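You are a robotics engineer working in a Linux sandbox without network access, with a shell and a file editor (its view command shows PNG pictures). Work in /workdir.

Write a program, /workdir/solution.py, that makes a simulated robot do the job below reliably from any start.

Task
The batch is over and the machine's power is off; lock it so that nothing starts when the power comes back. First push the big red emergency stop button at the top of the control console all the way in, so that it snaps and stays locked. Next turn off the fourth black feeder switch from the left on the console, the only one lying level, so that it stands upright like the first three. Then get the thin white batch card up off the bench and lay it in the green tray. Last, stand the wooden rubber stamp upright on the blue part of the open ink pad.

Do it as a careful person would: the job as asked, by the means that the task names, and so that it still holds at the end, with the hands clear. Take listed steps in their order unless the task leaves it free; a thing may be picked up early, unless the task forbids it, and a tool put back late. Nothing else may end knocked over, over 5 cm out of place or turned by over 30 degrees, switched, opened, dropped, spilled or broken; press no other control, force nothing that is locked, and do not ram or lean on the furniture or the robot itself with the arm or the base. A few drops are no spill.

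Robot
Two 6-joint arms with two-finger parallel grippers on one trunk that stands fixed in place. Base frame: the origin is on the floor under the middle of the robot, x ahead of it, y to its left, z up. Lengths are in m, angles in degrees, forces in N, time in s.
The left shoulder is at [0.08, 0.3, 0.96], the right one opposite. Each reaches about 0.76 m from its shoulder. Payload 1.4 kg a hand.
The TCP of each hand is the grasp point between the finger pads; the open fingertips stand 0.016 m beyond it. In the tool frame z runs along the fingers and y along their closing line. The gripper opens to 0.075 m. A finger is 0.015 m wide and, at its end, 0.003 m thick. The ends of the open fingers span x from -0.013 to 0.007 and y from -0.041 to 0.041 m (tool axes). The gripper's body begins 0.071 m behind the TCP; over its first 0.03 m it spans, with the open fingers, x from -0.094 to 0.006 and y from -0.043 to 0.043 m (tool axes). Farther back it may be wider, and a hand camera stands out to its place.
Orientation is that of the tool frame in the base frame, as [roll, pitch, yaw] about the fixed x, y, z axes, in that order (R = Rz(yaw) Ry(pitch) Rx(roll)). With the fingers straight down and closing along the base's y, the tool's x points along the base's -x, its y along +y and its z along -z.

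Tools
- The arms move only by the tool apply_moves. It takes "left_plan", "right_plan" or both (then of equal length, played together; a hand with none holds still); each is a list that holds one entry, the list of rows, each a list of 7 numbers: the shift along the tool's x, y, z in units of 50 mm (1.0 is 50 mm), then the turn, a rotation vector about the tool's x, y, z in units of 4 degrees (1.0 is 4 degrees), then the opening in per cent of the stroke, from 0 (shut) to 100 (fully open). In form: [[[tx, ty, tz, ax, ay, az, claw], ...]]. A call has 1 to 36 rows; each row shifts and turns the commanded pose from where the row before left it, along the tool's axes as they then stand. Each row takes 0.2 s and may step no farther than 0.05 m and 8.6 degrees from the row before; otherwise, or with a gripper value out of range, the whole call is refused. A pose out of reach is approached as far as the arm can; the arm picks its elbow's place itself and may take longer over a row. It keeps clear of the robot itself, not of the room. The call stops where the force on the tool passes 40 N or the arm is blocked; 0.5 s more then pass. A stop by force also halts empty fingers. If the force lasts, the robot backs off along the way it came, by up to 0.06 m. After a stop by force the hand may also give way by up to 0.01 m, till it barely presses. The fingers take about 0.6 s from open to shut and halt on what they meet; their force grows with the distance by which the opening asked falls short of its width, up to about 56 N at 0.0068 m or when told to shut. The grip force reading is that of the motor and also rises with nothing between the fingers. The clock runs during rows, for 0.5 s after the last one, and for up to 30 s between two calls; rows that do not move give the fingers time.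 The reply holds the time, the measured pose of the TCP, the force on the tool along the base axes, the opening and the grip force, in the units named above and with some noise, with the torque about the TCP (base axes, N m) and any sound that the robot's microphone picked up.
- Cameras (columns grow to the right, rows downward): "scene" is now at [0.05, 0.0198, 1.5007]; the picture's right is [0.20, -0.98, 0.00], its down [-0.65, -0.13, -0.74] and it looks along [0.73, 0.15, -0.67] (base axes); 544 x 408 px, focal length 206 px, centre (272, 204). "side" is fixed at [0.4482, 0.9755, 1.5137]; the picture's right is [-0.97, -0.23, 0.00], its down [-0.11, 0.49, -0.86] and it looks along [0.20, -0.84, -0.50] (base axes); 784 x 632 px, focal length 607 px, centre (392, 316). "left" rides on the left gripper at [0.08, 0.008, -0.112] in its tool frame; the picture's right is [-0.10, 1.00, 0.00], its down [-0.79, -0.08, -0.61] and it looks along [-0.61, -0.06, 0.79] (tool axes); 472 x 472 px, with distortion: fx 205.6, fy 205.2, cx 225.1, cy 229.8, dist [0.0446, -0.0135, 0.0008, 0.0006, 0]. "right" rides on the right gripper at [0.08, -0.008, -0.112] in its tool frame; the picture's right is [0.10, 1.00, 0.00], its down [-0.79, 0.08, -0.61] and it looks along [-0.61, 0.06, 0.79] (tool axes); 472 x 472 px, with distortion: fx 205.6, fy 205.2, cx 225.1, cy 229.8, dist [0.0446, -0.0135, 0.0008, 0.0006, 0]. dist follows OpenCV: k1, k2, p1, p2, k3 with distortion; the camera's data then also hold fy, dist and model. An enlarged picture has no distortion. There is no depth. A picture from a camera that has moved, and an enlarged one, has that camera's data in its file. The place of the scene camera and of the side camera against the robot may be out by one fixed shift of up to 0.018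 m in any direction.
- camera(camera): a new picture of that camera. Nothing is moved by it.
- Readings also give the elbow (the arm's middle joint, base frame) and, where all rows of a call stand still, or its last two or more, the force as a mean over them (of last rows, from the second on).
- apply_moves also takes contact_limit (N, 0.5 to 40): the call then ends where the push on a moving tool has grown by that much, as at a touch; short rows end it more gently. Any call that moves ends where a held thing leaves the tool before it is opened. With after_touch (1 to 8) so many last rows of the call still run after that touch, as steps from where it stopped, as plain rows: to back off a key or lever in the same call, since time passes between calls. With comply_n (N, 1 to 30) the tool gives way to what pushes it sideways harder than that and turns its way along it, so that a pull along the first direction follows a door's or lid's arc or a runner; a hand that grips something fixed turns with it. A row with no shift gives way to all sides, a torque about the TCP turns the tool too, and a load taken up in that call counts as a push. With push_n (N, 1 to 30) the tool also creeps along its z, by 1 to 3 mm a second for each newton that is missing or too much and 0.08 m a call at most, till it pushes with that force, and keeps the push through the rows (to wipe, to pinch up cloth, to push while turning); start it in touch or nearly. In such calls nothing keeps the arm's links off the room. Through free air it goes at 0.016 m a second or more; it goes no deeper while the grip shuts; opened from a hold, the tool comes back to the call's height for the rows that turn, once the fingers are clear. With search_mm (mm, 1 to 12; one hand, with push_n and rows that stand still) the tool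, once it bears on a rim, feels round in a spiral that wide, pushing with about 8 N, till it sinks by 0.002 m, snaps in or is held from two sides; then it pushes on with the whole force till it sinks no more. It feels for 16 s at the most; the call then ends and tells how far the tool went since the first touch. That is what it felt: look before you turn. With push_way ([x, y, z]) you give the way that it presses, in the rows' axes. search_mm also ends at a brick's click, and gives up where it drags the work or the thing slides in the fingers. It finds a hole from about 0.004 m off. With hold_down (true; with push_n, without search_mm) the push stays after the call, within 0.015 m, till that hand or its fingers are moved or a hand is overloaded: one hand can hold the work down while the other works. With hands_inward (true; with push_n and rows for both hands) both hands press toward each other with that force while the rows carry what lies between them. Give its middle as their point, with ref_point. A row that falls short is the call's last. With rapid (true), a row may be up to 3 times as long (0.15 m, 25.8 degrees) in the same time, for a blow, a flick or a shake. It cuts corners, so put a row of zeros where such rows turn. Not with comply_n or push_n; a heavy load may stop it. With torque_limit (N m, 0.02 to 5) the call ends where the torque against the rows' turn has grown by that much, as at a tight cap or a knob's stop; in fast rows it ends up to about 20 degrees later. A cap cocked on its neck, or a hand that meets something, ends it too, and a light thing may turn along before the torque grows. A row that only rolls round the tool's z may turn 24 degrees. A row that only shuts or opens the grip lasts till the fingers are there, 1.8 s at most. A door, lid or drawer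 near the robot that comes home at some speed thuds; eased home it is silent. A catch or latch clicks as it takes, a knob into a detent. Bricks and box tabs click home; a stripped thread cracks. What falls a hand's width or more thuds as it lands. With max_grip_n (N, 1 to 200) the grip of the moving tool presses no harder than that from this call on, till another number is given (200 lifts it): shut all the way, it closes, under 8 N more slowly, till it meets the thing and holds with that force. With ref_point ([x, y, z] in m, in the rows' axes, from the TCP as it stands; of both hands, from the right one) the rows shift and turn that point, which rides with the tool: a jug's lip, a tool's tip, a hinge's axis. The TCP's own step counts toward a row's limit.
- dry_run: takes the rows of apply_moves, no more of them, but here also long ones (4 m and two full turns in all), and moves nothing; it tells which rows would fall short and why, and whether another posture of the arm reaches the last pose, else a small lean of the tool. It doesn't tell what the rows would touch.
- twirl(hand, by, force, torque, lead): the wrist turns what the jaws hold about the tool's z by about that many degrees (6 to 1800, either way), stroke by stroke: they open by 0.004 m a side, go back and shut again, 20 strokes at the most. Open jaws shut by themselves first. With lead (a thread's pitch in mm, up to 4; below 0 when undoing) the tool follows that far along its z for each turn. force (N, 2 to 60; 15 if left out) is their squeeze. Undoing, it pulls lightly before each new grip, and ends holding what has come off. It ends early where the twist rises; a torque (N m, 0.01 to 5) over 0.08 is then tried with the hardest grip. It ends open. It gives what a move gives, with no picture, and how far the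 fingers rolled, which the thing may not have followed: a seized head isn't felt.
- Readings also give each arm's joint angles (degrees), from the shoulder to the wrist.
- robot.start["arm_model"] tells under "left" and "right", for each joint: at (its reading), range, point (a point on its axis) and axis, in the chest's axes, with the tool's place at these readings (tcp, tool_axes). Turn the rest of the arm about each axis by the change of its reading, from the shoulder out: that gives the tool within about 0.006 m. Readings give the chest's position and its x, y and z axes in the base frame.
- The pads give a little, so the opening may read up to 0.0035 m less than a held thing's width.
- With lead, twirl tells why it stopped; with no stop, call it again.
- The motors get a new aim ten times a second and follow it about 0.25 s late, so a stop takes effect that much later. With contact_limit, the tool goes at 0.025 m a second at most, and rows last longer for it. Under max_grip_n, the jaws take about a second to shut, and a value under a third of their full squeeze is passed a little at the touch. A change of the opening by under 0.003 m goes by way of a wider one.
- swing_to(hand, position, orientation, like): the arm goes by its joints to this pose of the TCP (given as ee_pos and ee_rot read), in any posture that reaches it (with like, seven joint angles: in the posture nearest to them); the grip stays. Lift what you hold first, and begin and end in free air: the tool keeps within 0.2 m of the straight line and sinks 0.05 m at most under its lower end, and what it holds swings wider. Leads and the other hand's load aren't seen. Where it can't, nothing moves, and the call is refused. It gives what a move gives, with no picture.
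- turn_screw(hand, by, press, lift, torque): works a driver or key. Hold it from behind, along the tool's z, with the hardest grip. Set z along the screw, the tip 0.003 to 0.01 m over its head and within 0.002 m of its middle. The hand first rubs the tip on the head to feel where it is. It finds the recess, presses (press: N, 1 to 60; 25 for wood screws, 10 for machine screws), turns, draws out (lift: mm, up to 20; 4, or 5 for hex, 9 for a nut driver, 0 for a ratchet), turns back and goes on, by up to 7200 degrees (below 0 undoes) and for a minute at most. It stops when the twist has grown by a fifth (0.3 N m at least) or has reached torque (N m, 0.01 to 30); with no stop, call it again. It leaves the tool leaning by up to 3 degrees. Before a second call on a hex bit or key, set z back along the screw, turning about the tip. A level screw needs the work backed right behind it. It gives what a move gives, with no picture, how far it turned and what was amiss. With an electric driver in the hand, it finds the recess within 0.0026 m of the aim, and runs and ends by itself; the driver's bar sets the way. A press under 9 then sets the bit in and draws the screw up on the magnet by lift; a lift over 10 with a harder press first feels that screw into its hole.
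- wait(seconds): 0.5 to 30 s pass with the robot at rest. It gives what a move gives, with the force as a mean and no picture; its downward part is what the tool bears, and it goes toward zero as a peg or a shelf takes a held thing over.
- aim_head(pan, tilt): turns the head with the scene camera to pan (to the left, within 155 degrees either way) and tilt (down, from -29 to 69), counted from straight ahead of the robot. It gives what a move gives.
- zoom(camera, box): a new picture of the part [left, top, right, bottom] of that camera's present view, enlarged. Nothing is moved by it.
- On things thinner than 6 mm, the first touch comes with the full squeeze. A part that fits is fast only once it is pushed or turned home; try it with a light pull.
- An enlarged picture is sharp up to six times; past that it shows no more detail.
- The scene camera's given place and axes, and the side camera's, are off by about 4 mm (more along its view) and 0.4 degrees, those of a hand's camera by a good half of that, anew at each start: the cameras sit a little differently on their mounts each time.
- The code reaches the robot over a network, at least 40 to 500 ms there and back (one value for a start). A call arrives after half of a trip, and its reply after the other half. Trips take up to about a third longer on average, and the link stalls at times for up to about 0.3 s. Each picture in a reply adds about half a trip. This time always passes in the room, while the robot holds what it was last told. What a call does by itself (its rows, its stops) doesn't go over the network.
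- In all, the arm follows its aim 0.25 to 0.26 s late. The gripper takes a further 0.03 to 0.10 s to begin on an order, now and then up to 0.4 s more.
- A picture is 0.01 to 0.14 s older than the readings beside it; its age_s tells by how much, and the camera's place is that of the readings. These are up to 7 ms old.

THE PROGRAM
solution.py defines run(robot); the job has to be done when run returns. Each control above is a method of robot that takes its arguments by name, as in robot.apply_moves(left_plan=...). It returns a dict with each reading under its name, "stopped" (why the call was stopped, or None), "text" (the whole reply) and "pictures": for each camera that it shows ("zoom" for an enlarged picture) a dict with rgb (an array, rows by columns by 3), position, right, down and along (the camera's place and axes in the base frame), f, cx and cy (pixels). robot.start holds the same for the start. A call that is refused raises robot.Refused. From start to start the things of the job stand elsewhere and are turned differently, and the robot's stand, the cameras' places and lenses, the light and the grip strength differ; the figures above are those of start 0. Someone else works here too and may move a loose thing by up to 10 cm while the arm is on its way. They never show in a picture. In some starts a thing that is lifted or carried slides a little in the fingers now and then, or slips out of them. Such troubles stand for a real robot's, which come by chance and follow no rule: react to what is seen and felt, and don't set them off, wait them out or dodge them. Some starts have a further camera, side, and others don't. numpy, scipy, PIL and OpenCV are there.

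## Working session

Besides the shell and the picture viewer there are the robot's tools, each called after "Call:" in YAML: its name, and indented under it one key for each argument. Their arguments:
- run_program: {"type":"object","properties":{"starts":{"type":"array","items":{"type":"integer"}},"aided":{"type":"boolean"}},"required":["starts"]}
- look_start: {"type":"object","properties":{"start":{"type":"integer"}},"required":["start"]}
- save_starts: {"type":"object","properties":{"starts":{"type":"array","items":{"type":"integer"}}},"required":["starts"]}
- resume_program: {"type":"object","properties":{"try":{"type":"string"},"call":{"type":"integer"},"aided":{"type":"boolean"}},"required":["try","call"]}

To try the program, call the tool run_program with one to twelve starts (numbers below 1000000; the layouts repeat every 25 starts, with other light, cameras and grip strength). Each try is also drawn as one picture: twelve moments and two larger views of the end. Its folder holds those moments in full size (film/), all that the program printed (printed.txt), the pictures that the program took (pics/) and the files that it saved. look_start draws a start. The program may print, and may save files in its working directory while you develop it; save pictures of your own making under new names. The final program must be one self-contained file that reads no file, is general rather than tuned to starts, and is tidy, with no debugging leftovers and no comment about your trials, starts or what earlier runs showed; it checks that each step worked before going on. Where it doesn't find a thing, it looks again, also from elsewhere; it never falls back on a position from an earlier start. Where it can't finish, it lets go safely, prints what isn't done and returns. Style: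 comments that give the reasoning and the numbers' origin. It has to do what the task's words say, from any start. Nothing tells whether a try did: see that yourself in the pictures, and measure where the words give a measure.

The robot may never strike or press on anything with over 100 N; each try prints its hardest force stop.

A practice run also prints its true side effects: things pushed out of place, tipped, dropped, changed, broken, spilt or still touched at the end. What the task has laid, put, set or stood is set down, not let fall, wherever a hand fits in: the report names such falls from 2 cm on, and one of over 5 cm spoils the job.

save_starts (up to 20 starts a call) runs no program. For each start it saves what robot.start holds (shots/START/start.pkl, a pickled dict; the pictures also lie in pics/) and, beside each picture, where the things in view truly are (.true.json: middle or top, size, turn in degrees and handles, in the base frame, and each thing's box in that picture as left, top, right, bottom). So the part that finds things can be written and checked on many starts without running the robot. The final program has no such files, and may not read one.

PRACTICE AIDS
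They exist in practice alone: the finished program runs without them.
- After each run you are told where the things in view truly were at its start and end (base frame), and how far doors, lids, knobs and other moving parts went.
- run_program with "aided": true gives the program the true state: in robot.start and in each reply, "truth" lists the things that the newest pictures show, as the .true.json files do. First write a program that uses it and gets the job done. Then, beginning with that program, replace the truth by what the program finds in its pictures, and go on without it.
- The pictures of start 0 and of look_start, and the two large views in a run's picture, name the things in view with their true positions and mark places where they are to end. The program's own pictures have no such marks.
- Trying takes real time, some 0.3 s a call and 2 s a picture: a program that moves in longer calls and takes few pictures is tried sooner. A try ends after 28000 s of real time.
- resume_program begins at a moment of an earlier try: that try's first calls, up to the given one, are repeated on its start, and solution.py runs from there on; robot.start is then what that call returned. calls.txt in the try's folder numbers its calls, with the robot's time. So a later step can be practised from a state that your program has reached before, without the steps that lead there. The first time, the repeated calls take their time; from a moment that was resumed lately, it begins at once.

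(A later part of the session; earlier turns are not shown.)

```bash
cd /workdir && cat src/b_vision.py src/c_things.py; awk 'length>100{print FILENAME": "FNR": "length}' src/*.py; cat dev/x3.py; cat dev/ed.py; cat dev/debug.py
```

```text
# ---------------------------------------------------------------------------- pictures

# For each colour: how far it leads the other channels, and that lead (as a part of the
# brightness) on grey surroundings and at the least on the thing itself.
COLOURS = {
    "red": (lambda r, g, b: r - 1.25 * np.maximum(g, b), 0.0, 0.45),
    "yellow": (lambda r, g, b: np.minimum(r, g) - b - np.abs(r - g), 0.05, 0.4),
    "orange": (lambda r, g, b: r - b, 0.1, 0.65),
    "wood": (lambda r, g, b: r - b, 0.08, 0.42),
    "green": (lambda r, g, b: g - np.maximum(r, b), 0.06, 0.36),
    "blue": (lambda r, g, b: b - np.maximum(r, g), 0.06, 0.36),
}


class View:
    """A picture with its camera; hidden marks the pixels that the robot itself covers."""

    def __init__(self, picture):
        self.rgb = np.asarray(picture["rgb"])
        self.height, self.width = self.rgb.shape[:2]
        axes = np.array([picture[k] for k in ("right", "down", "along")], float).T
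        self.pose = Pose(picture["position"], Rotation.from_matrix(axes).as_matrix())
        self.f = np.array([picture["f"], picture.get("fy", picture["f"])], float)
        self.centre = np.array([picture["cx"], picture["cy"]], float) - 0.5
        self.dist = np.asarray(picture.get("dist", np.zeros(5)), float)
        self.hidden = np.zeros((self.height, self.width), bool)
        self.maps = {}

    def distort(self, xy):
        k1, k2, p1, p2, k3 = self.dist
        x, y = xy[..., 0], xy[..., 1]
        r2 = np.minimum(x * x + y * y, 3.0)  # the polynomial folds back beyond the corners
        k = 1 + r2 * (k1 + r2 * (k2 + r2 * k3))
        return np.stack([x * k + 2 * p1 * x * y + p2 * (r2 + 2 * x * x),
                         y * k + 2 * p2 * x * y + p1 * (r2 + 2 * y * y)], -1)

    def project(self, points):
        c = self.pose.local(points)
        xy = np.clip(c[..., :2] / np.maximum(c[..., 2:], 1e-4), -8, 8)
        return self.distort(xy) * self.f + self.centre

    def ray(self, pixels):
        xy = seen = (np.asarray(pixels, float) - self.centre) / self.f
        for _ in range(6):
            xy = xy + seen - self.distort(xy)
        return np.concatenate([xy, np.ones_like(xy[..., :1])], -1) @ self.pose.R.T

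    def shows(self, pixels):
        u, v = np.round(np.moveaxis(pixels, -1, 0)).astype(int)
        inside = (u >= 0) & (v >= 0) & (u < self.width) & (v < self.height)
        return inside & ~self.hidden[np.clip(v, 0, self.height - 1), np.clip(u, 0, self.width - 1)]

    def covered(self, points):
        """The pixels that a convex body covers."""
        mask = np.zeros(self.hidden.shape, np.uint8)
        if self.pose.local(points)[:, 2].max() > 0:
            hull = cv2.convexHull(np.round(self.project(points)).astype(np.int32))
            cv2.fillConvexPoly(mask, hull, 1)
        return mask > 0

    def hide(self, points):
        self.hidden |= self.covered(points)

    def balanced(self):
        """The picture scaled so that the grey bench and panel are (1, 1, 1) in any light."""
        if "balanced" not in self.maps:
            image = cv2.GaussianBlur(self.rgb.astype(np.float32) / 255, (0, 0), 0.7)
            top, low = image.max(2), image.min(2)
            grey = (top - low < 0.25 * top) & (top > 0.2) & ~self.hidden
            tint = np.median(image[grey], 0) if grey.sum() > 500 else np.full(3, 0.8)
            self.maps["balanced"] = image / tint.astype(np.float32)
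        return self.maps["balanced"]

    def share(self, colour):
        """A map that is about 1 higher on that colour than beside it."""
        if colour not in self.maps:
            image = self.balanced()
            top = image.max(2)
            if colour == "pale":  # the card is only 5 to 20 % brighter than the bench
                level = 4 * np.log(image.mean(2) + 0.06)
            elif colour == "paper":  # inside the tray, whatever is not green
                level = 1 - np.minimum(self.share("green"), 1)
            elif colour == "ink":
                level = -2 * image.mean(2)
            elif colour == "dark":
                level = np.clip((0.85 - top) / 0.45, 0, 1.5)
            else:
                lead, none, full = COLOURS[colour]
                level = lead(*np.moveaxis(image, 2, 0)) / (top + 0.08)
                level = np.clip((level - none) / (full - none), 0, 1.5)
            self.maps[colour] = level.astype(np.float32)
        return self.maps[colour]

    def blobs(self, colour, least):
        """Centres of the patches of a colour that have at least so many pixels."""
        mask = (self.share(colour) > 0.6) & ~self.hidden
        _, _, stats, centres = cv2.connectedComponentsWithStats(mask.astype(np.uint8))
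        return centres[1:][stats[1:, cv2.CC_STAT_AREA] >= least]


def sample(image, pixels):
    uv = np.asarray(pixels, np.float32)
    return cv2.remap(image, uv[..., 0], uv[..., 1], cv2.INTER_LINEAR,
                     borderMode=cv2.BORDER_REPLICATE)


def outline(view, pose, parts):
    """Points every 4 px round a thing's parts: part number, place on the thing, normal.

    A part is (colour, corners of a convex body, layer). Its rim does not count where it
    runs through a part of the same or a higher layer.
    """
    hulls = {}
    for k, (_, points, _) in enumerate(parts):
        if view.pose.local(pose(points))[:, 2].min() > 0.02:
            uv = view.project(pose(points)).astype(np.float32)
            order = cv2.convexHull(uv, returnPoints=False)[:, 0]
            if len(order) > 2:
                order = np.append(order, order[0])
                hulls[k] = points[order], uv[order]
    found = [(np.zeros(0, int), np.zeros((0, 3)), np.zeros((0, 2)))]
    for k, (corners, uv) in hulls.items():
        sides = np.diff(uv.astype(float), axis=0)
        lengths = np.linalg.norm(sides, axis=1)
        ends = np.cumsum(lengths)
        count = int(np.clip(ends[-1] / 4, 10, 80))
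        at = (np.arange(count) + 0.5) * ends[-1] / count
        i = np.searchsorted(ends, at)
        back = ((ends[i] - at) / lengths[i])[:, None]
        local = corners[i] * back + corners[i + 1] * (1 - back)
        pixels = view.project(pose(local))
        normals = sides[i, ::-1] * [1, -1] / lengths[i, None]
        normals *= np.sign(((pixels - uv.mean(0)) * normals).sum(1))[:, None]
        keep = view.shows(pixels)
        for j, (_, other) in hulls.items():
            overlap = (other.max(0) > uv.min(0)).all() and (other.min(0) < uv.max(0)).all()
            if j != k and overlap and parts[j][2] >= parts[k][2]:
                keep &= [cv2.pointPolygonTest(other, tuple(p), True) < -1 for p in pixels]
        found.append((np.full(keep.sum(), k), local[keep], normals[keep]))
    return [np.concatenate(column) for column in zip(*found)]


def find_edges(view, colour, pixels, normals, reach):
    """How far along each normal (px) the colour ends; nan where no such edge is in reach."""
    steps = np.arange(-reach - 2, reach + 2.1, 0.5)
    lines = pixels[:, None] + steps[:, None] * normals[:, None]
    profile = sample(view.share(colour), lines)
    fall = -ndimage.gaussian_filter1d(profile, 2.0, axis=1, order=1, mode="nearest")
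    before, inner, after = fall[:, :-2], fall[:, 1:-1], fall[:, 2:]
    # A full step falls by about 0.13 a sample; a fifth of that stands clear of the grain.
    peak = (inner > 0.025) & (inner >= before) & (inner > after)
    peak &= ndimage.minimum_filter1d(view.shows(lines), 9, axis=1)[:, 1:-1]
    i = np.argmax(peak * np.tanh(inner / 0.12) * np.exp(-0.5 * (steps[1:-1] / reach) ** 2), 1)
    a, b, c = (values[np.arange(len(i)), i] for values in (before, inner, after))
    offset = steps[i + 1] + 0.25 * (a - c) / np.minimum(a - 2 * b + c, -1e-6)
    return np.where(peak.any(1), offset, np.nan)


class Fit:
    """A thing's pose, pulled from a guess onto its edges in a picture.

    agree is the part of the outline in view that found its edge within 1.5 px or 2 mm, count
    the number of those points, and information the inverse covariance that they give the pose.
    """

    def __init__(self, view, parts, guess, prior, sigma, reaches=(10, 7, 4, 3, 3)):
        self.view, self.pose = view, guess
        self.agree, self.count, self.information = 0.0, 0, np.zeros((6, 6))
        for reach in reaches:
            self.part, self.local, self.normals = outline(view, self.pose, parts)
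            if len(self.part) < 12:
                self.agree, self.count = 0.0, 0
                return
            pixels = view.project(self.pose(self.local))
            colours = np.array([parts[k][0] for k in self.part])
            offset = np.zeros(len(pixels))
            for colour in set(colours):
                own = colours == colour
                offset[own] = find_edges(view, colour, pixels[own], self.normals[own], reach)
            found = np.isfinite(offset)
            self.target = (pixels * self.normals).sum(1) + np.nan_to_num(offset)
            for tolerance in (reach / 2, reach / 3, reach / 4):
                miss = self.miss(self.pose)
                slope = np.array([self.miss(self.pose.nudged(step)) - miss
                                  for step in 1e-5 * np.eye(6)]).T / 1e-5
                # Neighbouring points share their errors, so each counts as good to 3 px.
                weight = found / (1 + (miss / tolerance) ** 2) / 3.0 ** 2
                self.information = slope.T @ (weight[:, None] * slope)
                pull = slope.T @ (weight * miss) + self.pose.minus(prior) / sigma ** 2
                step = np.linalg.solve(self.information + np.diag(sigma ** -2.0), pull)
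                self.pose = self.pose.nudged(-step)
            scale = view.f[0] / np.linalg.norm(self.pose.p - view.pose.p)
            self.close = found & (np.abs(self.miss(self.pose)) < max(1.5, 0.002 * scale))
            self.agree, self.count = self.close.mean(), self.close.sum()

    def miss(self, pose):
        return (self.view.project(pose(self.local)) * self.normals).sum(1) - self.target


# ---------------------------------------------------------------------------- the console
# Its frame starts on the panel, on the emergency stop's axis: x in, y left, z up.

BENCH_Z, BENCH_FRONT, BENCH_LEFT = -0.295, -0.488, 0.36
CAP_FACE, CAP_TRAVEL = -0.042, 0.008
PANEL = box((-0.04, 0), (-0.07, 0.35), (-0.29, 0.06))
FEEDERS = [(0.295, -0.16), (0.229, -0.16), (0.163, -0.16), (0.097, -0.16)]  # from the left

# Patches of colour by which the console is first picked out.
MARKS = [("red", (-0.035, 0, 0)), ("yellow", (0, 0, 0)), ("blue", (-0.01, 0.295, -0.09)),
         ("green", (-0.01, 0.229, -0.09)), ("dark", (-0.01, 0.163, -0.09)),
         ("yellow", (-0.01, 0.031, -0.09)), ("dark", (-0.012, 0, -0.16)),
         ("orange", (-0.012, 0.16, -0.243)), ("red", (-0.012, 0.28, -0.243)),
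         ("dark", (0, 0.21, 0.01))] + [("dark", (-0.012, y, z)) for y, z in FEEDERS]
MARK_POINTS = np.array([point for _, point in MARKS], float)


def ring(radius, heights):
    """Points round a cylinder about z."""
    a = np.linspace(0, 2 * np.pi, 24, endpoint=False)
    return np.array([(radius * np.cos(t), radius * np.sin(t), z) for z in heights for t in a])


def knob(y, z, radius, depths):
    return ring(radius, depths)[:, [2, 0, 1]] + [0, y, z]


def cap_part(pressed):
    dome = [knob(0, 0, 0.0203 * np.cos(a), [pressed - 0.033 + 0.0124 * np.sin(a)])
            for a in np.radians([-70, -45, -20, 0, 20, 45])]
    return "red", np.vstack(dome), 1


def switch_parts(place, turn):
    """A feeder switch: a round foot and a bar that stands upright at turn 0."""
    bar = box((-0.024, -0.006), (-0.004, 0.004), (-0.0145, 0.0145)) @ rx(turn).T + [0, *place]
    return [("dark", knob(*place, 0.015, (-0.006, 0)), 0), ("dark", bar, 0)]


def console_parts(pressed, turn):
    parts = [cap_part(pressed), *switch_parts(FEEDERS[3], turn),
             ("dark", box((-0.003, 0), (0.106, 0.3145), (-0.0195, 0.0394)), 0),  # display
             ("yellow", knob(0, 0, 0.0338, [-0.001]), 0),
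             ("orange", knob(0.16, -0.243, 0.021, (-0.006, 0)), 0),  # air valve and its bar
             ("orange", box((-0.0246, -0.006), (0.139, 0.181), (-0.247, -0.239)), 0)]
    for colour, y in (("blue", 0.295), ("green", 0.229), ("yellow", 0.031)):
        parts.append((colour, knob(y, -0.09, 0.0114, (-0.011, -0.0025)), 0))
    for place in FEEDERS[:3]:
        parts += switch_parts(place, 0)
    return parts


def best_by_marks(view, candidates, least):
    """The candidate console whose marks fall on the most patches, and about how many do."""
    blobs = {colour: view.blobs(colour, least) for colour, _ in MARKS}
    best = (0.0, None)
    for pose in candidates:
        pixels = view.project(pose(MARK_POINTS))
        near = 0.012 * view.f[0] / np.linalg.norm(pose(MARK_POINTS) - view.pose.p, axis=1)
        score = sum(np.exp(-0.5 * (np.linalg.norm(blobs[colour] - at, axis=1).min() / r) ** 2)
                    for (colour, _), at, r in zip(MARKS, pixels, near) if len(blobs[colour]))
        if score > best[0]:
            best = (score, pose)
    return best


def consoles_anywhere(view):
    """Upright consoles within an arm's reach or so, with the stop on any red patch."""
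    for ray in view.ray(view.blobs("red", 8)):
        for distance in np.arange(0.5, 1.3, 0.025):
            cap = view.pose.p + ray / np.linalg.norm(ray) * distance
            for yaw in heading(ray) + np.arange(-60, 61, 6):
                yield Pose(cap - rz(yaw) @ MARK_POINTS[0], rz(yaw))


def consoles_near(view, pose):
    """The console as a camera would see it that is off by up to 15 degrees and 8 %."""
    yield pose
    for (colour, _), point in zip(MARKS, pose(MARK_POINTS)):
        to_mark = point - view.pose.p
        for ray in view.ray(view.blobs(colour, 12)):
            swing = Rotation.align_vectors([ray], [to_mark])[0]
            if swing.magnitude() < np.radians(15):
                for roll, farther in itertools.product((-5, 0, 5), (-0.08, 0, 0.08)):
                    spin = Rotation.from_rotvec(ray / np.linalg.norm(ray) * np.radians(roll))
                    turn = (spin * swing).as_matrix()
                    offset = pose.p - view.pose.p + farther * to_mark
                    yield Pose(view.pose.p + turn @ offset, turn @ pose.R)


# ---------------------------------------------------------------------------- loose things
# Their frames start on the bench under their middle (the pad's: under the blue part's),
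# with x along the long side.

CARD = np.array([0.0635, 0.038])  # half sizes
TRAY, TRAY_HEIGHT, TRAY_FLOOR = np.array([0.0865, 0.057]), 0.04, 0.003
PAD, PAD_TOP = np.array([0.05, 0.031]), 0.014
BLOCK, KNOB_HEIGHT, KNOB_RADIUS = np.array([0.031, 0.016]), 0.0615, 0.0157
STANDING = Pose()
TOPPLED = Pose(BLOCK[1] * UP, rx(90))  # the stamp on its knob and its block's long side


def slab(half, heights):
    return box((-half[0], half[0]), (-half[1], half[1]), heights)


def stamp_parts():
    """The rounded block with its rubber, the pear-shaped knob, and the neck between them."""
    block = np.vstack([slab(BLOCK - 0.003, [0.0005]), slab(BLOCK - 0.004, [0.018]),
                       slab(BLOCK - [0, 0.0035], (0.0075, 0.014)),
                       slab(BLOCK - [0.0035, 0], (0.0075, 0.014))])
    waist = ring(0.0066, [0.036])
    ball = [ring(KNOB_RADIUS * np.cos(a), [KNOB_HEIGHT + KNOB_RADIUS * np.sin(a)])
            for a in np.radians([-20, 0, 15, 30, 45, 60])]
    return [("wood", block, 0), ("wood", np.vstack(ball + [waist, 0.078 * UP]), 0),
            ("wood", np.vstack([waist, ring(0.0085, [0.018])]), 0)]


PARTS = {
    "card": [("pale", slab(CARD, [0.0005]), 0),
             ("ink", box((-0.044, 0.0115), (0.0155, 0.0272), [0.0005]), 1),  # its two words
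             ("ink", box((0.0178, 0.044), (0.0155, 0.0272), [0.0005]), 1)],
    "laid card": [("paper", slab(CARD, [0.0005]), 0)],
    "tray": [("green", slab(TRAY, (0, TRAY_HEIGHT)), 0),
             ("green", slab(TRAY + [0, 0.006], (0.038, TRAY_HEIGHT)), 0)],  # with its lips
    "pad": [("blue", slab(PAD, [PAD_TOP]), 0)],
    "stamp": stamp_parts(),
}
# The card's line of print looks much the same turned half round; only its rim can tell.
ROUND_THE_WORDS = Pose([0, 0.0155 + 0.0272, 0], rz(180))
# Cell size of the search, and the farthest that the thing's picture reaches from its foot.
SEARCH = {"card": (0.002, 0.085), "laid card": (0.002, 0.085), "tray": (0.004, 0.17),
          "pad": (0.003, 0.08), "stamp": (0.002, 0.16)}


def stencil(view, pose, bodies, level, cells, step):
    """What convex bodies cover of a level plane, on a grid round the pose."""
    mask = np.zeros((2 * cells + 1,) * 2, np.uint8)
    for points in bodies:
        rays = pose(points) - view.pose.p
        flat = view.pose.p + rays * ((level - view.pose.p[2]) / np.minimum(rays[:, 2:], -1e-3))
        grid = np.clip((flat - pose.p)[:, :2] / step + cells, -1000, 1000)
        hull = cv2.convexHull(np.round(grid * 16).astype(np.int32))
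        cv2.fillConvexPoly(mask, hull, 255, cv2.LINE_AA, 4)
    return mask.astype(np.float32) / 255


def grown(mask, cells):
    return cv2.dilate(mask, cv2.getStructuringElement(cv2.MORPH_ELLIPSE, (2 * cells + 1,) * 2))


def mean_under(image, mask):
    return cv2.matchTemplate(image, mask, cv2.TM_CCORR) / max(mask.sum(), 1)


def search(view, kind, stances, radius, allowed):
    """Slide a thing's shape over the picture laid flat on the bench.

    stances are poses at one place, turned differently. Gives the best score (about 0.7
    for a thing in full view) and its pose, within radius of that place.
    """
    parts, (step, extent), centre = PARTS[kind], SEARCH[kind], stances[0].p
    cells = int(extent / step)
    ticks = step * np.arange(-cells - int(radius / step), cells + int(radius / step) + 1)
    places = centre + np.stack([*np.meshgrid(ticks, ticks), np.zeros((len(ticks),) * 2)], -1)
    pixels = view.project(places)
    seen = view.shows(pixels).astype(np.float32)
    places = places[cells:-cells, cells:-cells]
    barred = ~allowed(places)
    blur = max(0.1, 0.4 * step * view.f[0] / np.linalg.norm(centre - view.pose.p))

    def flat(image):
        return sample(cv2.GaussianBlur(image, (0, 0), blur), pixels)

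    if kind == "card":
        # In bright light the card's rim vanishes, so go by its print on clean paper.
        light = flat(view.balanced().min(2))
        paper = cv2.morphologyEx(light, cv2.MORPH_CLOSE, np.ones((9, 9), np.uint8))
        ink = np.clip((1 - light / (paper + 0.02)) / 0.3, 0, 1) * seen
        bench = np.median(paper[cells:-cells, cells:-cells][~barred]) if (~barred).any() else 1
        unclean = np.maximum(ink, np.clip((0.85 - paper / np.float32(bench)) / 0.2, 0, 1) * seen)
        shade = np.log(paper + 0.02)
    else:
        colour = flat(np.minimum(view.share(parts[0][0]), 1)) * seen
    best = (-1.0, None)
    for stance in stances:
        whole = stencil(view, stance, [p for _, p, _ in parts], centre[2], cells, step)
        beyond = grown(whole, 3) - whole
        if kind == "card":
            words = stencil(view, stance, [p for _, p, _ in parts[1:]], centre[2], cells, step)
            blank = whole - np.minimum(whole, grown(words, 1))
            rim = mean_under(shade, whole * grown(1 - whole, 3)) - mean_under(shade, beyond)
            inked = mean_under(ink, words)  # letters fill about half of a word; a shadow all
            score = (1.3 * np.minimum(inked, 0.4 + 0.2 * inked) - 2.5 * mean_under(unclean, blank)
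                     + np.clip(2 * rim, -0.1, 0.15) - 0.3 * mean_under(1 - seen, whole))
        else:
            score = (mean_under(colour, whole) - mean_under(colour, beyond)
                     + 0.25 * mean_under(1 - seen, whole))
        score[barred] = -1
        i = np.unravel_index(np.argmax(score), score.shape)
        if score[i] > best[0]:
            best = (float(score[i]), Pose(places[i], stance.R))
    return best


src/f_console.py: 64: 101
src/g_card.py: 203: 101
src/h_stamp.py: 14: 101
_dropped = set(); _oldfollow = Arm.follow
def _follow(self, path, free=True, **o):
    import sys
    if self.holds and self.holds not in _dropped and sys._getframe(1).f_code.co_name == 'carry':
        _dropped.add(self.holds)
        rng = np.random.default_rng(int(self.robot.start['pictures']['scene']['rgb'].sum()) + len(_dropped))
        part = rng.random(); _oldfollow(self, path[:max(1, int(part * len(path)))], free, **o)
        lost, self.holds, self.load = self.holds, None, NO_LOAD
        self.grip(0.04 if lost == 'card' else 0.07)
        if lost == 'card': self.send(between(self.aim, self.aim * Pose([0, 0, -0.03]), 0.03, 5))
        self.grip(0)
        raise Trouble('dropped %s at %.2f' % (lost, part))
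    return _oldfollow(self, path, free, **o)
Arm.follow = _follow
STEPS = STEPS[2:]
def sub(f,a,b):
    f='/workdir/src/'+[x for x in __import__('os').listdir('/workdir/src') if x.startswith(f)][0]
    s=open(f).read(); assert s.count(a)==1,(f,a,s.count(a)); open(f,'w').write(s.replace(a,b))
def cut(f,a,b,new):
    f='/workdir/src/'+[x for x in __import__('os').listdir('/workdir/src') if x.startswith(f)][0]
    s=open(f).read(); i=s.index(a); j=s.index(b,i+1) if b else len(s); open(f,'w').write(s[:i]+new+s[j:])


# ======== development only: tracing ========
import pickle as _pickle, time as _time
np.set_printoptions(precision=4, suppress=True, linewidth=200)
_trace = open('trace.txt', 'w')
_views = []; _moves = []
def T(*a): print(*a, file=_trace, flush=True)
def _wrap_read():
    old = Arm.send
    def send(self, aims, **o):
        import sys
        f = sys._getframe(1); names = []
        while f and len(names) < 4:
            if f.f_code.co_name not in ('send', 'follow', 'run', '<module>'): names.append(f.f_code.co_name)
            f = f.f_back
        r = old(self, aims, **o)
        extra = [l[:400] for l in self.reply['text'].split('\n') if not l.startswith(('t:', 'left_', 'right_', 'chest', 'head', 'left joints allow', 'right joints allow', 'truth', 'stops so far'))]
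        T('%6.1f' % self.reply['t'], self.name[0], '<'.join(names[:3]), len(aims), 'p', self.pose.p, 'lag', ((aims[-1].p - self.reading.p) * 1000).round(0), 'F', self.force.round(0), 'tq', self.reply[self.name + '_torque'], 'w', self.width, self.reply[self.name + '_finger_force'], o or '', extra or '')
        return r
    Arm.send = send
    oldl = Arm.learn
    def learn(self, fit, truly, sigma):
        before = self.pose; r = oldl(self, fit, truly, sigma); d = self.pose.minus(before); e = r.minus(truly)
        T('   learn agree %.2f n %d' % (fit.agree, fit.count), 'tool moved', (d[:3] * 1000).round(1), np.degrees(d[3:]).round(1), 'left', (e[:3] * 1000).round(1), np.degrees(e[3:]).round(1), 'err', self.errors[:6].round(1), (self.errors[6:] * 1000).round(0))
        return r
    Arm.learn = learn
    oldsu = Arm.surprise
    def surprise(self, fit, truly, sigma):
        r = oldsu(self, fit, truly, sigma); d = fit.pose.minus(truly); T('   surprise %.1f' % r, (d[:3] * 1000).round(1), np.degrees(d[3:]).round(1)); return r
    Arm.surprise = surprise
    oldn = Room.note
    def note(self, kind, *a, **k):
        r = oldn(self, kind, *a, **k); c = self.console.inverse() * r
        T('   note', kind, r.p, round(r.yaw), 'console frame', c.p[:2], round(c.yaw), '' if is_upright(r) else 'TOPPLED'); return r
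    Room.note = note
    oldsi = Room.sight
    def sight(self, arm, kind, *a, **k):
        r = oldsi(self, arm, kind, *a, **k)
        T('   sight', kind, r[0] and (r[0].p, round(r[0].yaw), '' if is_upright(r[0]) else 'TOPPLED'), r[1]); return r
    Room.sight = sight
    oldgl = Room.glimpse
    def glimpse(self, arm, kind):
        import sys
        r = oldgl(self, arm, kind)
        if sys._getframe(1).f_code.co_name == 'unmoved': T('   == touch', r and ((r.pose.p + 0.02 * self.console.R[:, 0] - arm.pose(FINGERTIP)) * 1000).round(1))
        return r
    Room.glimpse = glimpse
    olds = search
    def s2(view, kind, *a):
        r = olds(view, kind, *a); T('   search', kind, 'f %d' % view.f[0], 'score %.2f' % r[0], r[1] and r[1].p, r[1] and round(r[1].yaw)); return r
    globals()['search'] = s2
    oldf = Fit.__init__
    def finit(self, view, parts, *a, **k):
        oldf(self, view, parts, *a, **k)
        T('   fit #%d' % len(_views), parts[0][0], 'agree %.2f n %d' % (self.agree, self.count))
        im = view.rgb.copy(); im[view.hidden] = im[view.hidden] // 2 + np.array([0, 0, 60], np.uint8)
        if len(self.part) >= 12:
            for u, c in zip(view.project(self.pose(self.local)), self.close): cv2.circle(im, tuple(int(x) for x in np.round(u)), 1, (255, 0, 255) if c else (255, 255, 0), -1)
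        cv2.imwrite('fit%02d.jpg' % len(_views), im[..., ::-1]); _views.append(0)
    Fit.__init__ = finit
    oldb = Room.choose
    def b2(self, what, rating_of, arms=None):
        got = {}
        def f(arm): got[arm.name] = np.asarray(rating_of(arm)); return got[arm.name]
        try: r = oldb(self, what, f, arms)
        finally: T('   choose', what, {k: (int(np.isfinite(v).sum()), len(v), round(float(v.max()), 2) if len(v) else None) for k, v in got.items()})
        return r
    Room.choose = b2
    oldfo = Arm.follow
    def follow(self, path, free=True, **o):
        q0 = self.read_joints.copy(); d0 = self.droop.copy(); r = oldfo(self, path, free, **o)
        _moves.append((self.name, free, r, q0, np.asarray(path)[-1] - self.errors[:6], self.backward(self.aim), self.read_joints.copy(), self.way.copy(), d0, self.aim_known)); _pickle.dump(_moves, open('moves.pkl', 'wb'))
        return r
    Arm.follow = follow
    oldp = Arm.press
    def press(self, force, ahead):
        return oldp(self, force, ahead); q = self.read_joints
        J = np.array([self.forward(q + 1e-3 * e).minus(self.forward(q)) for e in np.eye(6)]) / np.radians(1e-3)
        T('   press', force.round(0), 'jlag', (self.backward(self.aim) - q).round(2), 'tau', (-J @ np.r_[self.force, self.reply[self.name + '_torque']]).round(2), 'q', q.round(0)); return r
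    Arm.press = press
    oldt = Trouble.__init__
    def tinit(self, *a): T('!! Trouble', *a); oldt(self, *a)
    Trouble.__init__ = tinit
_wrap_read()
def _wrap_more():
    g = globals()
    def w(name, show):
        old = g[name]
        def f(*a, **k):
            r = old(*a, **k); T('   ==', name, show(r, *a)); return r
        g[name] = f
    w('flatten_card', lambda r, *a: '')
    oldfa = Room.find_again
    def fa(self, arm, kind):
        r = oldfa(self, arm, kind)
        tr = {t['name'] + ('_top' if 'top' in t else ''): t for t in self.robot.camera(camera='scene').get('truth', []) + self.robot.camera(camera=arm.name).get('truth', [])} if 'truth' in self.robot.start else {}
        if kind == 'tray' and 'index card' in tr and 'passed tray' in tr:
            est = arm.pose(arm.load[:, :3].mean(0)); t = self.things['tray']; c = tr['index card']; ax = arm.pose.R @ (arm.load[-1, :3] - arm.load[2, :3])
            err = (np.array(c['centre']) - tr['passed tray']['centre'] + [0, 0, 0.02]) - (est - t.p)
            T('   == card err (tool)', (err @ arm.pose.R * 1000).round(1), 'world', (err * 1000).round(1), 'yaw', round(wrap(c['yaw'] - heading(ax), 180)))
        return r
    Room.find_again = fa
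    w('stamp_in_hand', lambda r, arm, held: r and ((r.minus(held)[:3] * 1000).round(1), np.degrees(r.minus(held)[3:]).round(1)))
    oldch = CardPlans.choice
    def ch(self):
        r = oldch(self); T('   == plan %.2f' % r[0], r[1:] and r[1].__name__); return r
    CardPlans.choice = ch
    oldsl = slide_card
    def sl(room, arm, axes, place):
        T('   == slide', arm.name, 'from', room.console.local(room.things['card'].p)[:2], 'to', room.console.local(place)[:2]); oldsl(room, arm, axes, place); T('   == slid to', room.console.local(room.things['card'].p)[:2])
    g['slide_card'] = sl
    w('stamp_move', lambda r, *a: (r and (r[0].name, r[1].R[:, 2].round(2), r[2].p, round(r[2].yaw), is_upright(r[2])), len(a[2])))
    oldlw = lay_way
    def lw(room, arm, held):
        r = oldlw(room, arm, held)
        if len(arm.load) and r[1] is not None:
            c = room.things['tray'].inverse() * r[2] * held; T('   == lay %.2f' % r[0], 'card', (c.p * 1000).round(0), 'tilt %.0f' % np.degrees(np.arccos(abs(c.R[2, 2]))), 'goal', r[2].p)
        return r
    g['lay_way'] = lw
    oldpc = pinch_card
    def pc(room, arm, P, i):
        T('   == pinch', arm.name, 'angle', P.angle[i], 'pitch', P.pitch[i], 'roll', P.roll[i], 'bite', P.bite[i].round(3), 'turn', P.turn, 'inset %.3f' % room.inset(P.card.p), 'rating %.2f' % P.rating[arm][i]); return oldpc(room, arm, P, i)
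    g['pinch_card'] = pc
    olds = Room.set_down
    def sd(self, arm, poses, opening):
        T('   == set_down', poses[0].p, 'tool z', poses[0].R[:, 2]); return olds(self, arm, poses, opening)
    Room.set_down = sd
_wrap_more()
def TRUTH(room, label, names=('index card',), zoom=None):
    r = room.robot.camera(camera='scene')
    for t in r.get('truth', []):
        if t['name'] in names: T('   TRUTH', label, {k: v for k, v in t.items() if k in ('name', 'centre', 'size', 'yaw', 'tilt', 'foot_top_z', 'top')})
def SHOT(room, label, point, size=0.13, cams=('scene', 'side')):
    for cam in cams:
        try:
            p = room.robot.start['pictures'].get(cam)
            if p is None: continue
            if cam == 'scene': p = picture(room.robot, cam)
            v = View(p); z = picture(room.robot, cam, Room.frame(v, point + size * BALL))
            cv2.imwrite('s_%s_%s.jpg' % (label, cam), np.asarray(z['rgb'])[..., ::-1])
        except room.robot.Refused as e: T('refused', e)
def HANDSHOT(arm, label):
    cv2.imwrite('s_%s_hand.jpg' % label, arm.view().rgb[..., ::-1])
```

```bash
cd /workdir && cat dev/ev.sh; echo; ls runs | tail -15; ls runs/031_* | head -30; for d in runs/031_*; do echo $d; grep -A4 "== set_down" $d/trace.txt | tail -5 | cut -c1-150; done 2>/dev/null | head -80
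```

```text
#!/bin/bash
# events only
cd /workdir
grep -h -e '==' -e '!!' -e 'stopped' -e 'choose' -e thud $1/trace.txt | grep -v -e 'choose the em' -e 'choose the fe' | sed "s/ p \[.*\] w / w /; s/  */ /g; s/np.float64//g" | head -${2:-30} | cut -c1-${3:-200}

029_start10
030_start7
030_start8
031_start65
031_start66
031_start67
031_start68
031_start69
031_start70
031_start71
031_start73
031_start76
031_start81
031_start82
031_start89
runs/031_start65:
calls.txt
film
film.png
fit00.jpg
fit01.jpg
fit02.jpg
fit03.jpg
fit04.jpg
fit05.jpg
fit06.jpg
fit07.jpg
fit08.jpg
fit09.jpg
fit10.jpg
fit100.jpg
fit101.jpg
fit102.jpg
fit103.jpg
fit104.jpg
fit105.jpg
fit106.jpg
fit107.jpg
fit108.jpg
fit109.jpg
fit11.jpg
fit110.jpg
fit111.jpg
fit112.jpg
fit113.jpg
runs/031_start65
   == set_down [0.435  0.1154 0.9552] tool z [-0.0811 -0.8427 -0.5322]
 450.0 l line<move<set_down 4 p [0.4366 0.1165 0.9706] lag [ 3. -1.  2.] F [-4.  0. -1.] tq [0.02, 0.01, 0.0] w 0.0296 55.2  
 452.2 l line<move<set_down 6 p [0.4372 0.1163 0.9563] lag [ 0. -1. -2.] F [ 0. -0.  1.] tq [0.06, 0.02, 0.02] w 0.0296 54.4  
 453.9 l grip<release<set_down 3 p [0.437  0.1163 0.9561] lag [ 1. -1. -2.] F [2. 0. 2.] tq [0.05, 0.01, 0.0] w 0.0616 0.0  
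 457.4 l line<release<set_down 13 p [0.4359 0.1161 1.008 ] lag [ 1. -1.  8.] F [-1. -0. -2.] tq [0.09, 0.0, 0.03] w 0.0616 0.1  
runs/031_start66
   == set_down [0.4395 0.2437 0.9498] tool z [ 0.7259  0.3446 -0.5953]
 285.5 l line<move<set_down 4 p [0.4383 0.2428 0.9651] lag [3. 2. 5.] F [ 3. -2.  1.] tq [-0.04, 0.1, -0.02] w 0.0296 49.6  
 287.4 l line<move<set_down 6 p [0.4415 0.242  0.9526] lag [ 0.  3. -6.] F [ 0. -0.  4.] tq [0.02, 0.14, -0.1] w 0.0296 50.2  
 288.9 l grip<release<set_down 3 p [0.4403 0.2428 0.9506] lag [ 2.  2. -4.] F [-1.  1.  2.] tq [-0.01, 0.03, -0.05] w 0.0626 0.2  
 292.2 l line<release<set_down 13 p [0.4414 0.2422 1.0016] lag [1. 1. 6.] F [ 4.  0. -1.] tq [-0.05, -0.03, -0.04] w 0.0626 0.1  
runs/031_start67
   == set_down [ 0.534  -0.0776  0.9406] tool z [ 0.6954  0.4843 -0.531 ]
 296.7 r line<move<set_down 3 p [ 0.5326 -0.0774  0.9553] lag [-0.  1. -1.] F [-0.  1.  2.] tq [-0.07, 0.08, -0.01] w 0.0292 45.9  
 298.4 r line<move<set_down 5 p [ 0.535  -0.0781  0.9413] lag [-2.  2. -2.] F [2. 1. 2.] tq [-0.07, 0.1, 0.03] w 0.0292 46.8  
 299.8 r grip<release<set_down 3 p [ 0.5349 -0.0781  0.9413] lag [-1.  2. -2.] F [-1. -0.  1.] tq [-0.05, 0.06, -0.04] w 0.0622 0.0  
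 303.1 r line<release<set_down 13 p [ 0.538  -0.0768  0.9931] lag [-4.  1. 11.] F [ 0.  0. -3.] tq [0.01, -0.09, -0.01] w 0.0622 0.0  
runs/031_start68
   == set_down [0.5573 0.334  0.9564] tool z [ 0.438   0.6245 -0.6467]
 349.1 l line<move<set_down 3 p [0.5572 0.3343 0.9728] lag [2. 4. 7.] F [ 6. -0.  2.] tq [0.01, 0.09, -0.1] w 0.0299 46.9  
 351.1 l line<move<set_down 6 p [0.5565 0.3354 0.9566] lag [ 3.  3. -4.] F [-3.  0. -1.] tq [-0.05, -0.01, -0.03] w 0.0299 46.5  
 352.8 l grip<release<set_down 3 p [0.5564 0.3354 0.9566] lag [ 3.  3. -4.] F [-2.  1.  1.] tq [-0.03, 0.05, -0.06] w 0.0619 0.1  
 356.4 l line<release<set_down 13 p [0.5574 0.3368 1.011 ] lag [2. 2. 6.] F [-0.  0. -2.] tq [-0.02, -0.05, -0.05] w 0.0619 0.1  
runs/031_start69
   == set_down [0.6118 0.399  0.9478] tool z [ 0.7367 -0.0995 -0.6688]
 327.8 l line<move<set_down 3 p [0.6102 0.3988 0.9664] lag [ -0.   1. -10.] F [1. 0. 1.] tq [-0.01, 0.02, 0.09] w 0.0298 49.9  
 330.1 l line<move<set_down 7 p [0.6116 0.3996 0.9489] lag [ 1.  1. -8.] F [ 0. -0.  3.] tq [0.0, 0.11, 0.05] w 0.0298 49.3  
 331.8 l grip<release<set_down 3 p [0.6116 0.3995 0.9491] lag [ 1.  1. -8.] F [-1. -0.  2.] tq [-0.04, 0.11, 0.04] w 0.0617 0.0  
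 335.3 l line<release<set_down 13 p [0.6131 0.3993 0.9992] lag [ 1.  1. -5.] F [-6. -2. -2.] tq [0.03, -0.04, 0.08] w 0.0617 0.2  
runs/031_start70
   == set_down [0.35   0.2065 0.9475] tool z [ 0.1347 -0.2811 -0.9502]
 227.5 l line<move<set_down 4 p [0.3506 0.2062 0.9588] lag [ 2. -1.  1.] F [-2.  2. -0.] tq [-0.05, 0.02, 0.01] w 0.0291 55.2  
 228.9 l line<move<set_down 4 p [0.3507 0.2062 0.9505] lag [ 2. -1.  4.] F [ 4. -1.  1.] tq [0.06, 0.03, -0.03] w 0.0291 54.9  
 230.3 l grip<release<set_down 3 p [0.3508 0.2059 0.9509] lag [ 2. -1.  3.] F [ 4. -0.  1.] tq [0.02, -0.01, 0.02] w 0.0621 0.0  
 233.5 l line<release<set_down 13 p [0.3509 0.2057 1.0028] lag [ 1. -1.  5.] F [-1.  0. -1.] tq [0.0, -0.05, 0.0] w 0.0621 0.1  
runs/031_start71
   == set_down [0.4782 0.4784 0.9563] tool z [ 0.341   0.6676 -0.6618]
 305.1 l line<move<set_down 3 p [0.4781 0.482  0.9707] lag [-0. -3.  4.] F [7. 1. 2.] tq [0.03, 0.07, 0.03] w 0.0297 55.0  
 307.0 l line<move<set_down 5 p [0.4786 0.4763 0.9569] lag [ 0. -3. -6.] F [-2.  1.  2.] tq [-0.02, 0.08, -0.02] w 0.0297 54.9  
 308.6 l grip<release<set_down 3 p [0.4784 0.4764 0.9566] lag [ 1. -4. -6.] F [-1.  0.  0.] tq [-0.01, 0.07, 0.05] w 0.0617 0.2  
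 312.1 l line<release<set_down 13 p [0.4803 0.478  1.0066] lag [-0. -5.  7.] F [-1. -0. -3.] tq [0.03, -0.08, 0.0] w 0.0617 0.0  
runs/031_start73
   == set_down [0.6484 0.4468 0.9495] tool z [ 0.5546  0.6403 -0.5314]
 368.0 l line<move<set_down 1 p [0.6447 0.4462 0.9515] lag [3. 2. 5.] F [-10.  -1.  -2.] tq [0.0, -0.01, -0.08] w 0.029 51.3  
 369.3 l line<move<set_down 2 p [0.6486 0.4474 0.9509] lag [0. 1. 8.] F [11.  2.  1.] tq [-0.04, 0.03, -0.05] w 0.029 51.9  
 371.7 l grip<release<set_down 3 p [0.6484 0.4478 0.9503] lag [0. 0. 9.] F [ 0. -0.  1.] tq [0.0, 0.02, 0.0] w 0.062 0.0  
 375.0 l line<release<set_down 13 p [0.6472 0.4484 0.9989] lag [ 2. -2.  0.] F [-10.  -2.  -4.] tq [0.05, -0.07, 0.07] w 0.062 0.0  
runs/031_start76
   == set_down [0.5618 0.4225 0.9578] tool z [ 0.5055  0.1034 -0.8566]
 300.4 l line<move<set_down 3 p [0.5607 0.4215 0.971 ] lag [2. 4. 7.] F [9. 3. 2.] tq [0.0, 0.1, 0.06] w 0.0288 46.4  
 302.3 l line<move<set_down 5 p [0.5624 0.4239 0.9602] lag [2. 2. 4.] F [5. 1. 1.] tq [0.03, 0.05, 0.03] w 0.0288 46.7  
 304.0 l grip<release<set_down 3 p [0.5635 0.4244 0.9579] lag [1. 2. 6.] F [ 1.  0. -1.] tq [-0.02, 0.01, 0.02] w 0.0617 0.1  
 307.5 l line<release<set_down 13 p [0.5635 0.4243 1.0112] lag [ 1.  2. -5.] F [-7. -3. -4.] tq [0.03, -0.05, 0.02] w 0.0617 0.2  
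runs/031_start81
   == set_down [ 0.5531 -0.0053  0.9527] tool z [ 0.5872  0.4806 -0.6513]
 304.0 r line<move<set_down 3 p [ 0.5538 -0.0057  0.9654] lag [ 1.  0. -1.] F [3. 2. 2.] tq [-0.03, 0.07, -0.06] w 0.0292 50.9  
 305.6 r line<move<set_down 5 p [ 0.5548 -0.0052  0.9535] lag [ 0. -0. -3.] F [1. 1. 1.] tq [-0.04, -0.02, -0.03] w 0.0292 50.7  
 307.0 r grip<release<set_down 3 p [ 0.5543 -0.005   0.952 ] lag [ 1. -0. -1.] F [2. 2. 1.] tq [-0.05, 0.08, -0.07] w 0.0625 0.0  
 310.2 r line<release<set_down 13 p [ 0.5541 -0.007   1.0084] lag [1. 0. 9.] F [-2. -0. -2.] tq [0.05, -0.05, -0.03] w 0.0625 0.0  
runs/031_start82
   == set_down [0.3649 0.4694 0.9487] tool z [ 0.331  0.513 -0.792]
 303.3 l line<move<set_down 2 p [0.3643 0.4697 0.9609] lag [0. 2. 5.] F [-2. -2. -0.] tq [0.01, -0.01, -0.03] w 0.0296 49.7  
 304.9 l line<move<set_down 5 p [0.3645 0.4706 0.9493] lag [-1.  0.  0.] F [ 1. -0.  2.] tq [-0.01, 0.08, -0.03] w 0.0296 50.1  
 306.3 l grip<release<set_down 3 p [0.365  0.4709 0.948 ] lag [-1.  0.  1.] F [1. 1. 1.] tq [-0.05, 0.08, -0.05] w 0.0614 0.0  
 309.6 l line<release<set_down 13 p [0.3646 0.4708 1.0024] lag [-1.  0.  8.] F [-0.  1. -3.] tq [0.04, -0.06, -0.06] w 0.0614 0.1  
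runs/031_start89
   == set_down [0.3939 0.1154 0.9513] tool z [-0.0727  0.7445 -0.6637]
 423.9 r line<move<set_down 3 p [0.3954 0.117  0.9662] lag [ 2. -2.  1.] F [-9. -5. -4.] tq [-0.02, -0.09, -0.06] w 0.0297 53.0  
 426.1 r line<move<set_down 6 p [0.3943 0.1161 0.9512] lag [ 1. -3.  9.] F [4. 5. 1.] tq [-0.06, -0.01, -0.02] w 0.0297 53.1  
 427.8 r grip<release<set_down 3 p [0.3941 0.1159 0.9512] lag [ 2. -3.  9.] F [4. 4. 0.] tq [-0.07, -0.01, -0.01] w 0.0616 0.0  
 431.3 r line<release<set_down 13 p [0.3948 0.1163 1.0067] lag [ 2. -3. -5.] F [-6. -4. -3.] tq [0.06, -0.06, 0.02] w 0.0616 0.0  
```

```bash
cd /workdir && ls runs/031_start73 | grep -v '^fit'; grep -n -B32 -A3 "== set_down" runs/031_start73/trace.txt | tail -37 | grep -v -e search -e 'fit #' | cut -c1-190
```

```text
calls.txt
film
film.png
moves.pkl
pics
printed.txt
solution.py
trace.txt
322-   note stamp [0.5934 0.1794 0.8807] 89 console frame [-0.224  -0.0839] 89 
323-   == stamp_move (('left', array([ 0.29, -0.8 , -0.53]), array([0.648 , 0.446 , 0.8947]), -152, np.True_), 10)
324- 346.5 l sweep<travel<take 34 p [0.5938 0.178  0.998 ] lag [ 2. -3. -1.] F [-12.  -3.  -3.] tq [0.08, 0.0, 0.07] w 0.0616 0.1  
328-   surprise 0.5 [-2.  -3.2 -1.6] [-0.9 -0.6  2.4]
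329-   learn agree 0.95 n 104 tool moved [1.3 2.5 1.4] [0.2 0.2 0.6] left [-0.8 -0.1  0. ] [-0.7 -0.4  3. ] err [ 0.1 -0.5  0.3 -1.1  1.6 -0.2] [-4. -9. -1.  2.  0. -1.]
330-   sight stamp (array([0.5926, 0.1793, 0.8807]), 92, '') False
331- 349.3 l line<pick_stamp<move_stamp 6 p [0.5919 0.1793 0.9578] lag [ 1. -4. 12.] F [8. 1. 2.] tq [0.03, 0.04, -0.01] w 0.0616 0.0  
335-   surprise 0.6 [ 0.7 -2.1 -0.2] [-1.2 -0.5 -3.1]
336-   learn agree 1.00 n 152 tool moved [-0.2  0.6 -0. ] [0.4 0.3 0.4] left [ 0.2 -0.9 -0.1] [-0.8 -0.3 -2.7] err [ 0.1 -0.7  0.4 -1.   2.2  0.1] [-4. -9. -1.  2.  0. -1.]
337-   sight stamp (array([0.5928, 0.1783, 0.8807]), 89, '') False
338- 351.8 l line<pick_stamp<move_stamp 4 p [0.5925 0.1777 0.9454] lag [-0. -4.  1.] F [2. 1. 2.] tq [0.04, 0.06, 0.03] w 0.0616 0.1  
339- 352.8 l line<settle<pick_stamp 1 p [0.5907 0.1775 0.9331] lag [ 1. -3. -4.] F [5. 2. 2.] tq [0.04, 0.0, -0.01] w 0.0616 0.0  
340- 353.7 l line<settle<pick_stamp 1 p [0.5903 0.1774 0.9317] lag [ 2. -3.  2.] F [-12.  -1.  -1.] tq [0.02, -0.03, 0.01] w 0.0616 0.1  
341- 354.6 l line<settle<pick_stamp 1 p [0.5902 0.1771 0.9363] lag [ 3. -3. 13.] F [-4. -0. -2.] tq [0.0, -0.02, 0.07] w 0.0616 0.0  
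342- 356.5 l grip<pick_stamp<move_stamp 3 p [0.5906 0.177  0.9374] lag [ 3. -3. 11.] F [ 1. -1.  0.] tq [-0.01, -0.03, 0.03] w 0.0291 52.0 {'max_grip_n': 50} 
343- 358.0 l line<move<pick_stamp 4 p [0.5878 0.1765 0.9501] lag [ 4. -3. 18.] F [-7. -2. -4.] tq [-0.01, -0.04, 0.01] w 0.029 51.8  
344-   choose the pad with the stamp {'left': (4, 10, 2.0)}
345- 365.6 l carry<bring_over_pad<move_stamp 34 p [0.6474 0.4441 0.9714] lag [3. 2. 5.] F [-8. -1. -2.] tq [-0.03, -0.03, -0.06] w 0.029 51.9  
349-   surprise 0.7 [1.6 3.9 5. ] [ 1.  -0.5  1.6]
350-   learn agree 0.98 n 57 tool moved [-0.2 -2.7 -4.9] [-0.6  0.5 -0.6] left [ 0.5  0.3 -0. ] [0.4 0.  1. ] err [ 0.2 -0.4  0.6 -0.8  1.5  0.2] [-4. -9. -1.  2.  0. -1.]
351-   sight pad (array([0.6485, 0.4463, 0.8807]), 29, '') False
353-   == stamp_in_hand (array([ 2. , -2.5,  1.1]), array([0.2, 0.1, 0.9]))
354:   == set_down [0.6484 0.4468 0.9495] tool z [ 0.5546  0.6403 -0.5314]
355- 368.0 l line<move<set_down 1 p [0.6447 0.4462 0.9515] lag [3. 2. 5.] F [-10.  -1.  -2.] tq [0.0, -0.01, -0.08] w 0.029 51.3  
356- 369.3 l line<move<set_down 2 p [0.6486 0.4474 0.9509] lag [0. 1. 8.] F [11.  2.  1.] tq [-0.04, 0.03, -0.05] w 0.029 51.9  
357- 371.7 l grip<release<set_down 3 p [0.6484 0.4478 0.9503] lag [0. 0. 9.] F [ 0. -0.  1.] tq [0.0, 0.02, 0.0] w 0.062 0.0  
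```

```bash
cd /workdir && grep -c "== flatten_card" runs/02[0-2]_*/trace.txt runs/027_*/trace.txt runs/031_*/trace.txt | grep -v ':0'; echo; grep -h "fit #.* paper" runs/02[0-2]_*/trace.txt runs/027_*/trace.txt runs/031_*/trace.txt | awk '{print $5}' | sort | uniq -c; echo; grep -h '!!' runs/02[0-2]_*/trace.txt runs/027_*/trace.txt runs/031_*/trace.txt | sort | uniq -c; for f in runs/027_*/trace.txt runs/031_*/trace.txt; do grep -E '^ *[0-9]+\.[0-9] ' $f | tail -1 | awk '{printf "%s ", $1}'; done
```

```text
      2 0.72
      1 0.85
      3 0.87
      2 0.88
      4 0.89
      2 0.91
      7 0.93
      2 0.94
      2 0.95
      1 0.97
      2 0.98
     40 1.00

      1 !! Trouble the card has not followed the fingertip
     12 !! Trouble the left hand did not get where it was sent
      6 !! Trouble the left hand does not find the card where it was
      1 !! Trouble the left hand does not find the stamp where it was
      3 !! Trouble the right arm cannot reach along that line
      1 !! Trouble the right hand did not get where it was sent
      6 !! Trouble the right hand does not find the card where it was
329.4 292.0 269.7 289.6 457.0 274.6 300.1 314.0 253.9 260.5 336.8 481.2 464.7 297.9 312.1 363.5 342.0 239.7 317.5 382.2 313.6 319.0 313.5 441.9 
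```

```bash
cd /workdir && grep "fit #.* paper agree 0.\(72\|85\|87\)" runs/02[0-2]_*/trace.txt runs/027_*/trace.txt runs/031_*/trace.txt; cat dev/mont.py
```

```text
runs/027_start49/trace.txt:   fit #44 paper agree 0.87 n 55
runs/027_start49/trace.txt:   fit #75 paper agree 0.87 n 55
runs/027_start56/trace.txt:   fit #56 paper agree 0.85 n 39
runs/027_start56/trace.txt:   fit #87 paper agree 0.87 n 40
runs/031_start73/trace.txt:   fit #67 paper agree 0.72 n 58
runs/031_start73/trace.txt:   fit #95 paper agree 0.72 n 58
import sys
from PIL import Image, ImageDraw
def mont(files,out,cols=3,size=None):
    ims=[Image.open(f).convert('RGB') for f in files]
    if size: ims=[m.resize((size,int(m.height*size/m.width)),Image.LANCZOS) for m in ims]
    w=max(m.width for m in ims);h=max(m.height for m in ims)
    cols=min(cols,len(ims))
    W=Image.new('RGB',(w*cols,h*((len(ims)+cols-1)//cols)))
    for i,(m,f) in enumerate(zip(ims,files)):
        ImageDraw.Draw(m).text((3,3),f.replace('runs/','').replace('pics/','')[-40:],fill=(255,0,255))
        W.paste(m,(i%cols*w,i//cols*h))
    W.save(out)
if __name__=='__main__':
    mont(sys.argv[3:],'/workdir/pics/m.png',int(sys.argv[1]),int(sys.argv[2]))
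```

```bash
cd /workdir && python3 dev/mont.py 3 480 runs/031_start73/fit67.jpg runs/027_start56/fit56.jpg runs/027_start49/fit44.jpg
```

```text
(no output)
```

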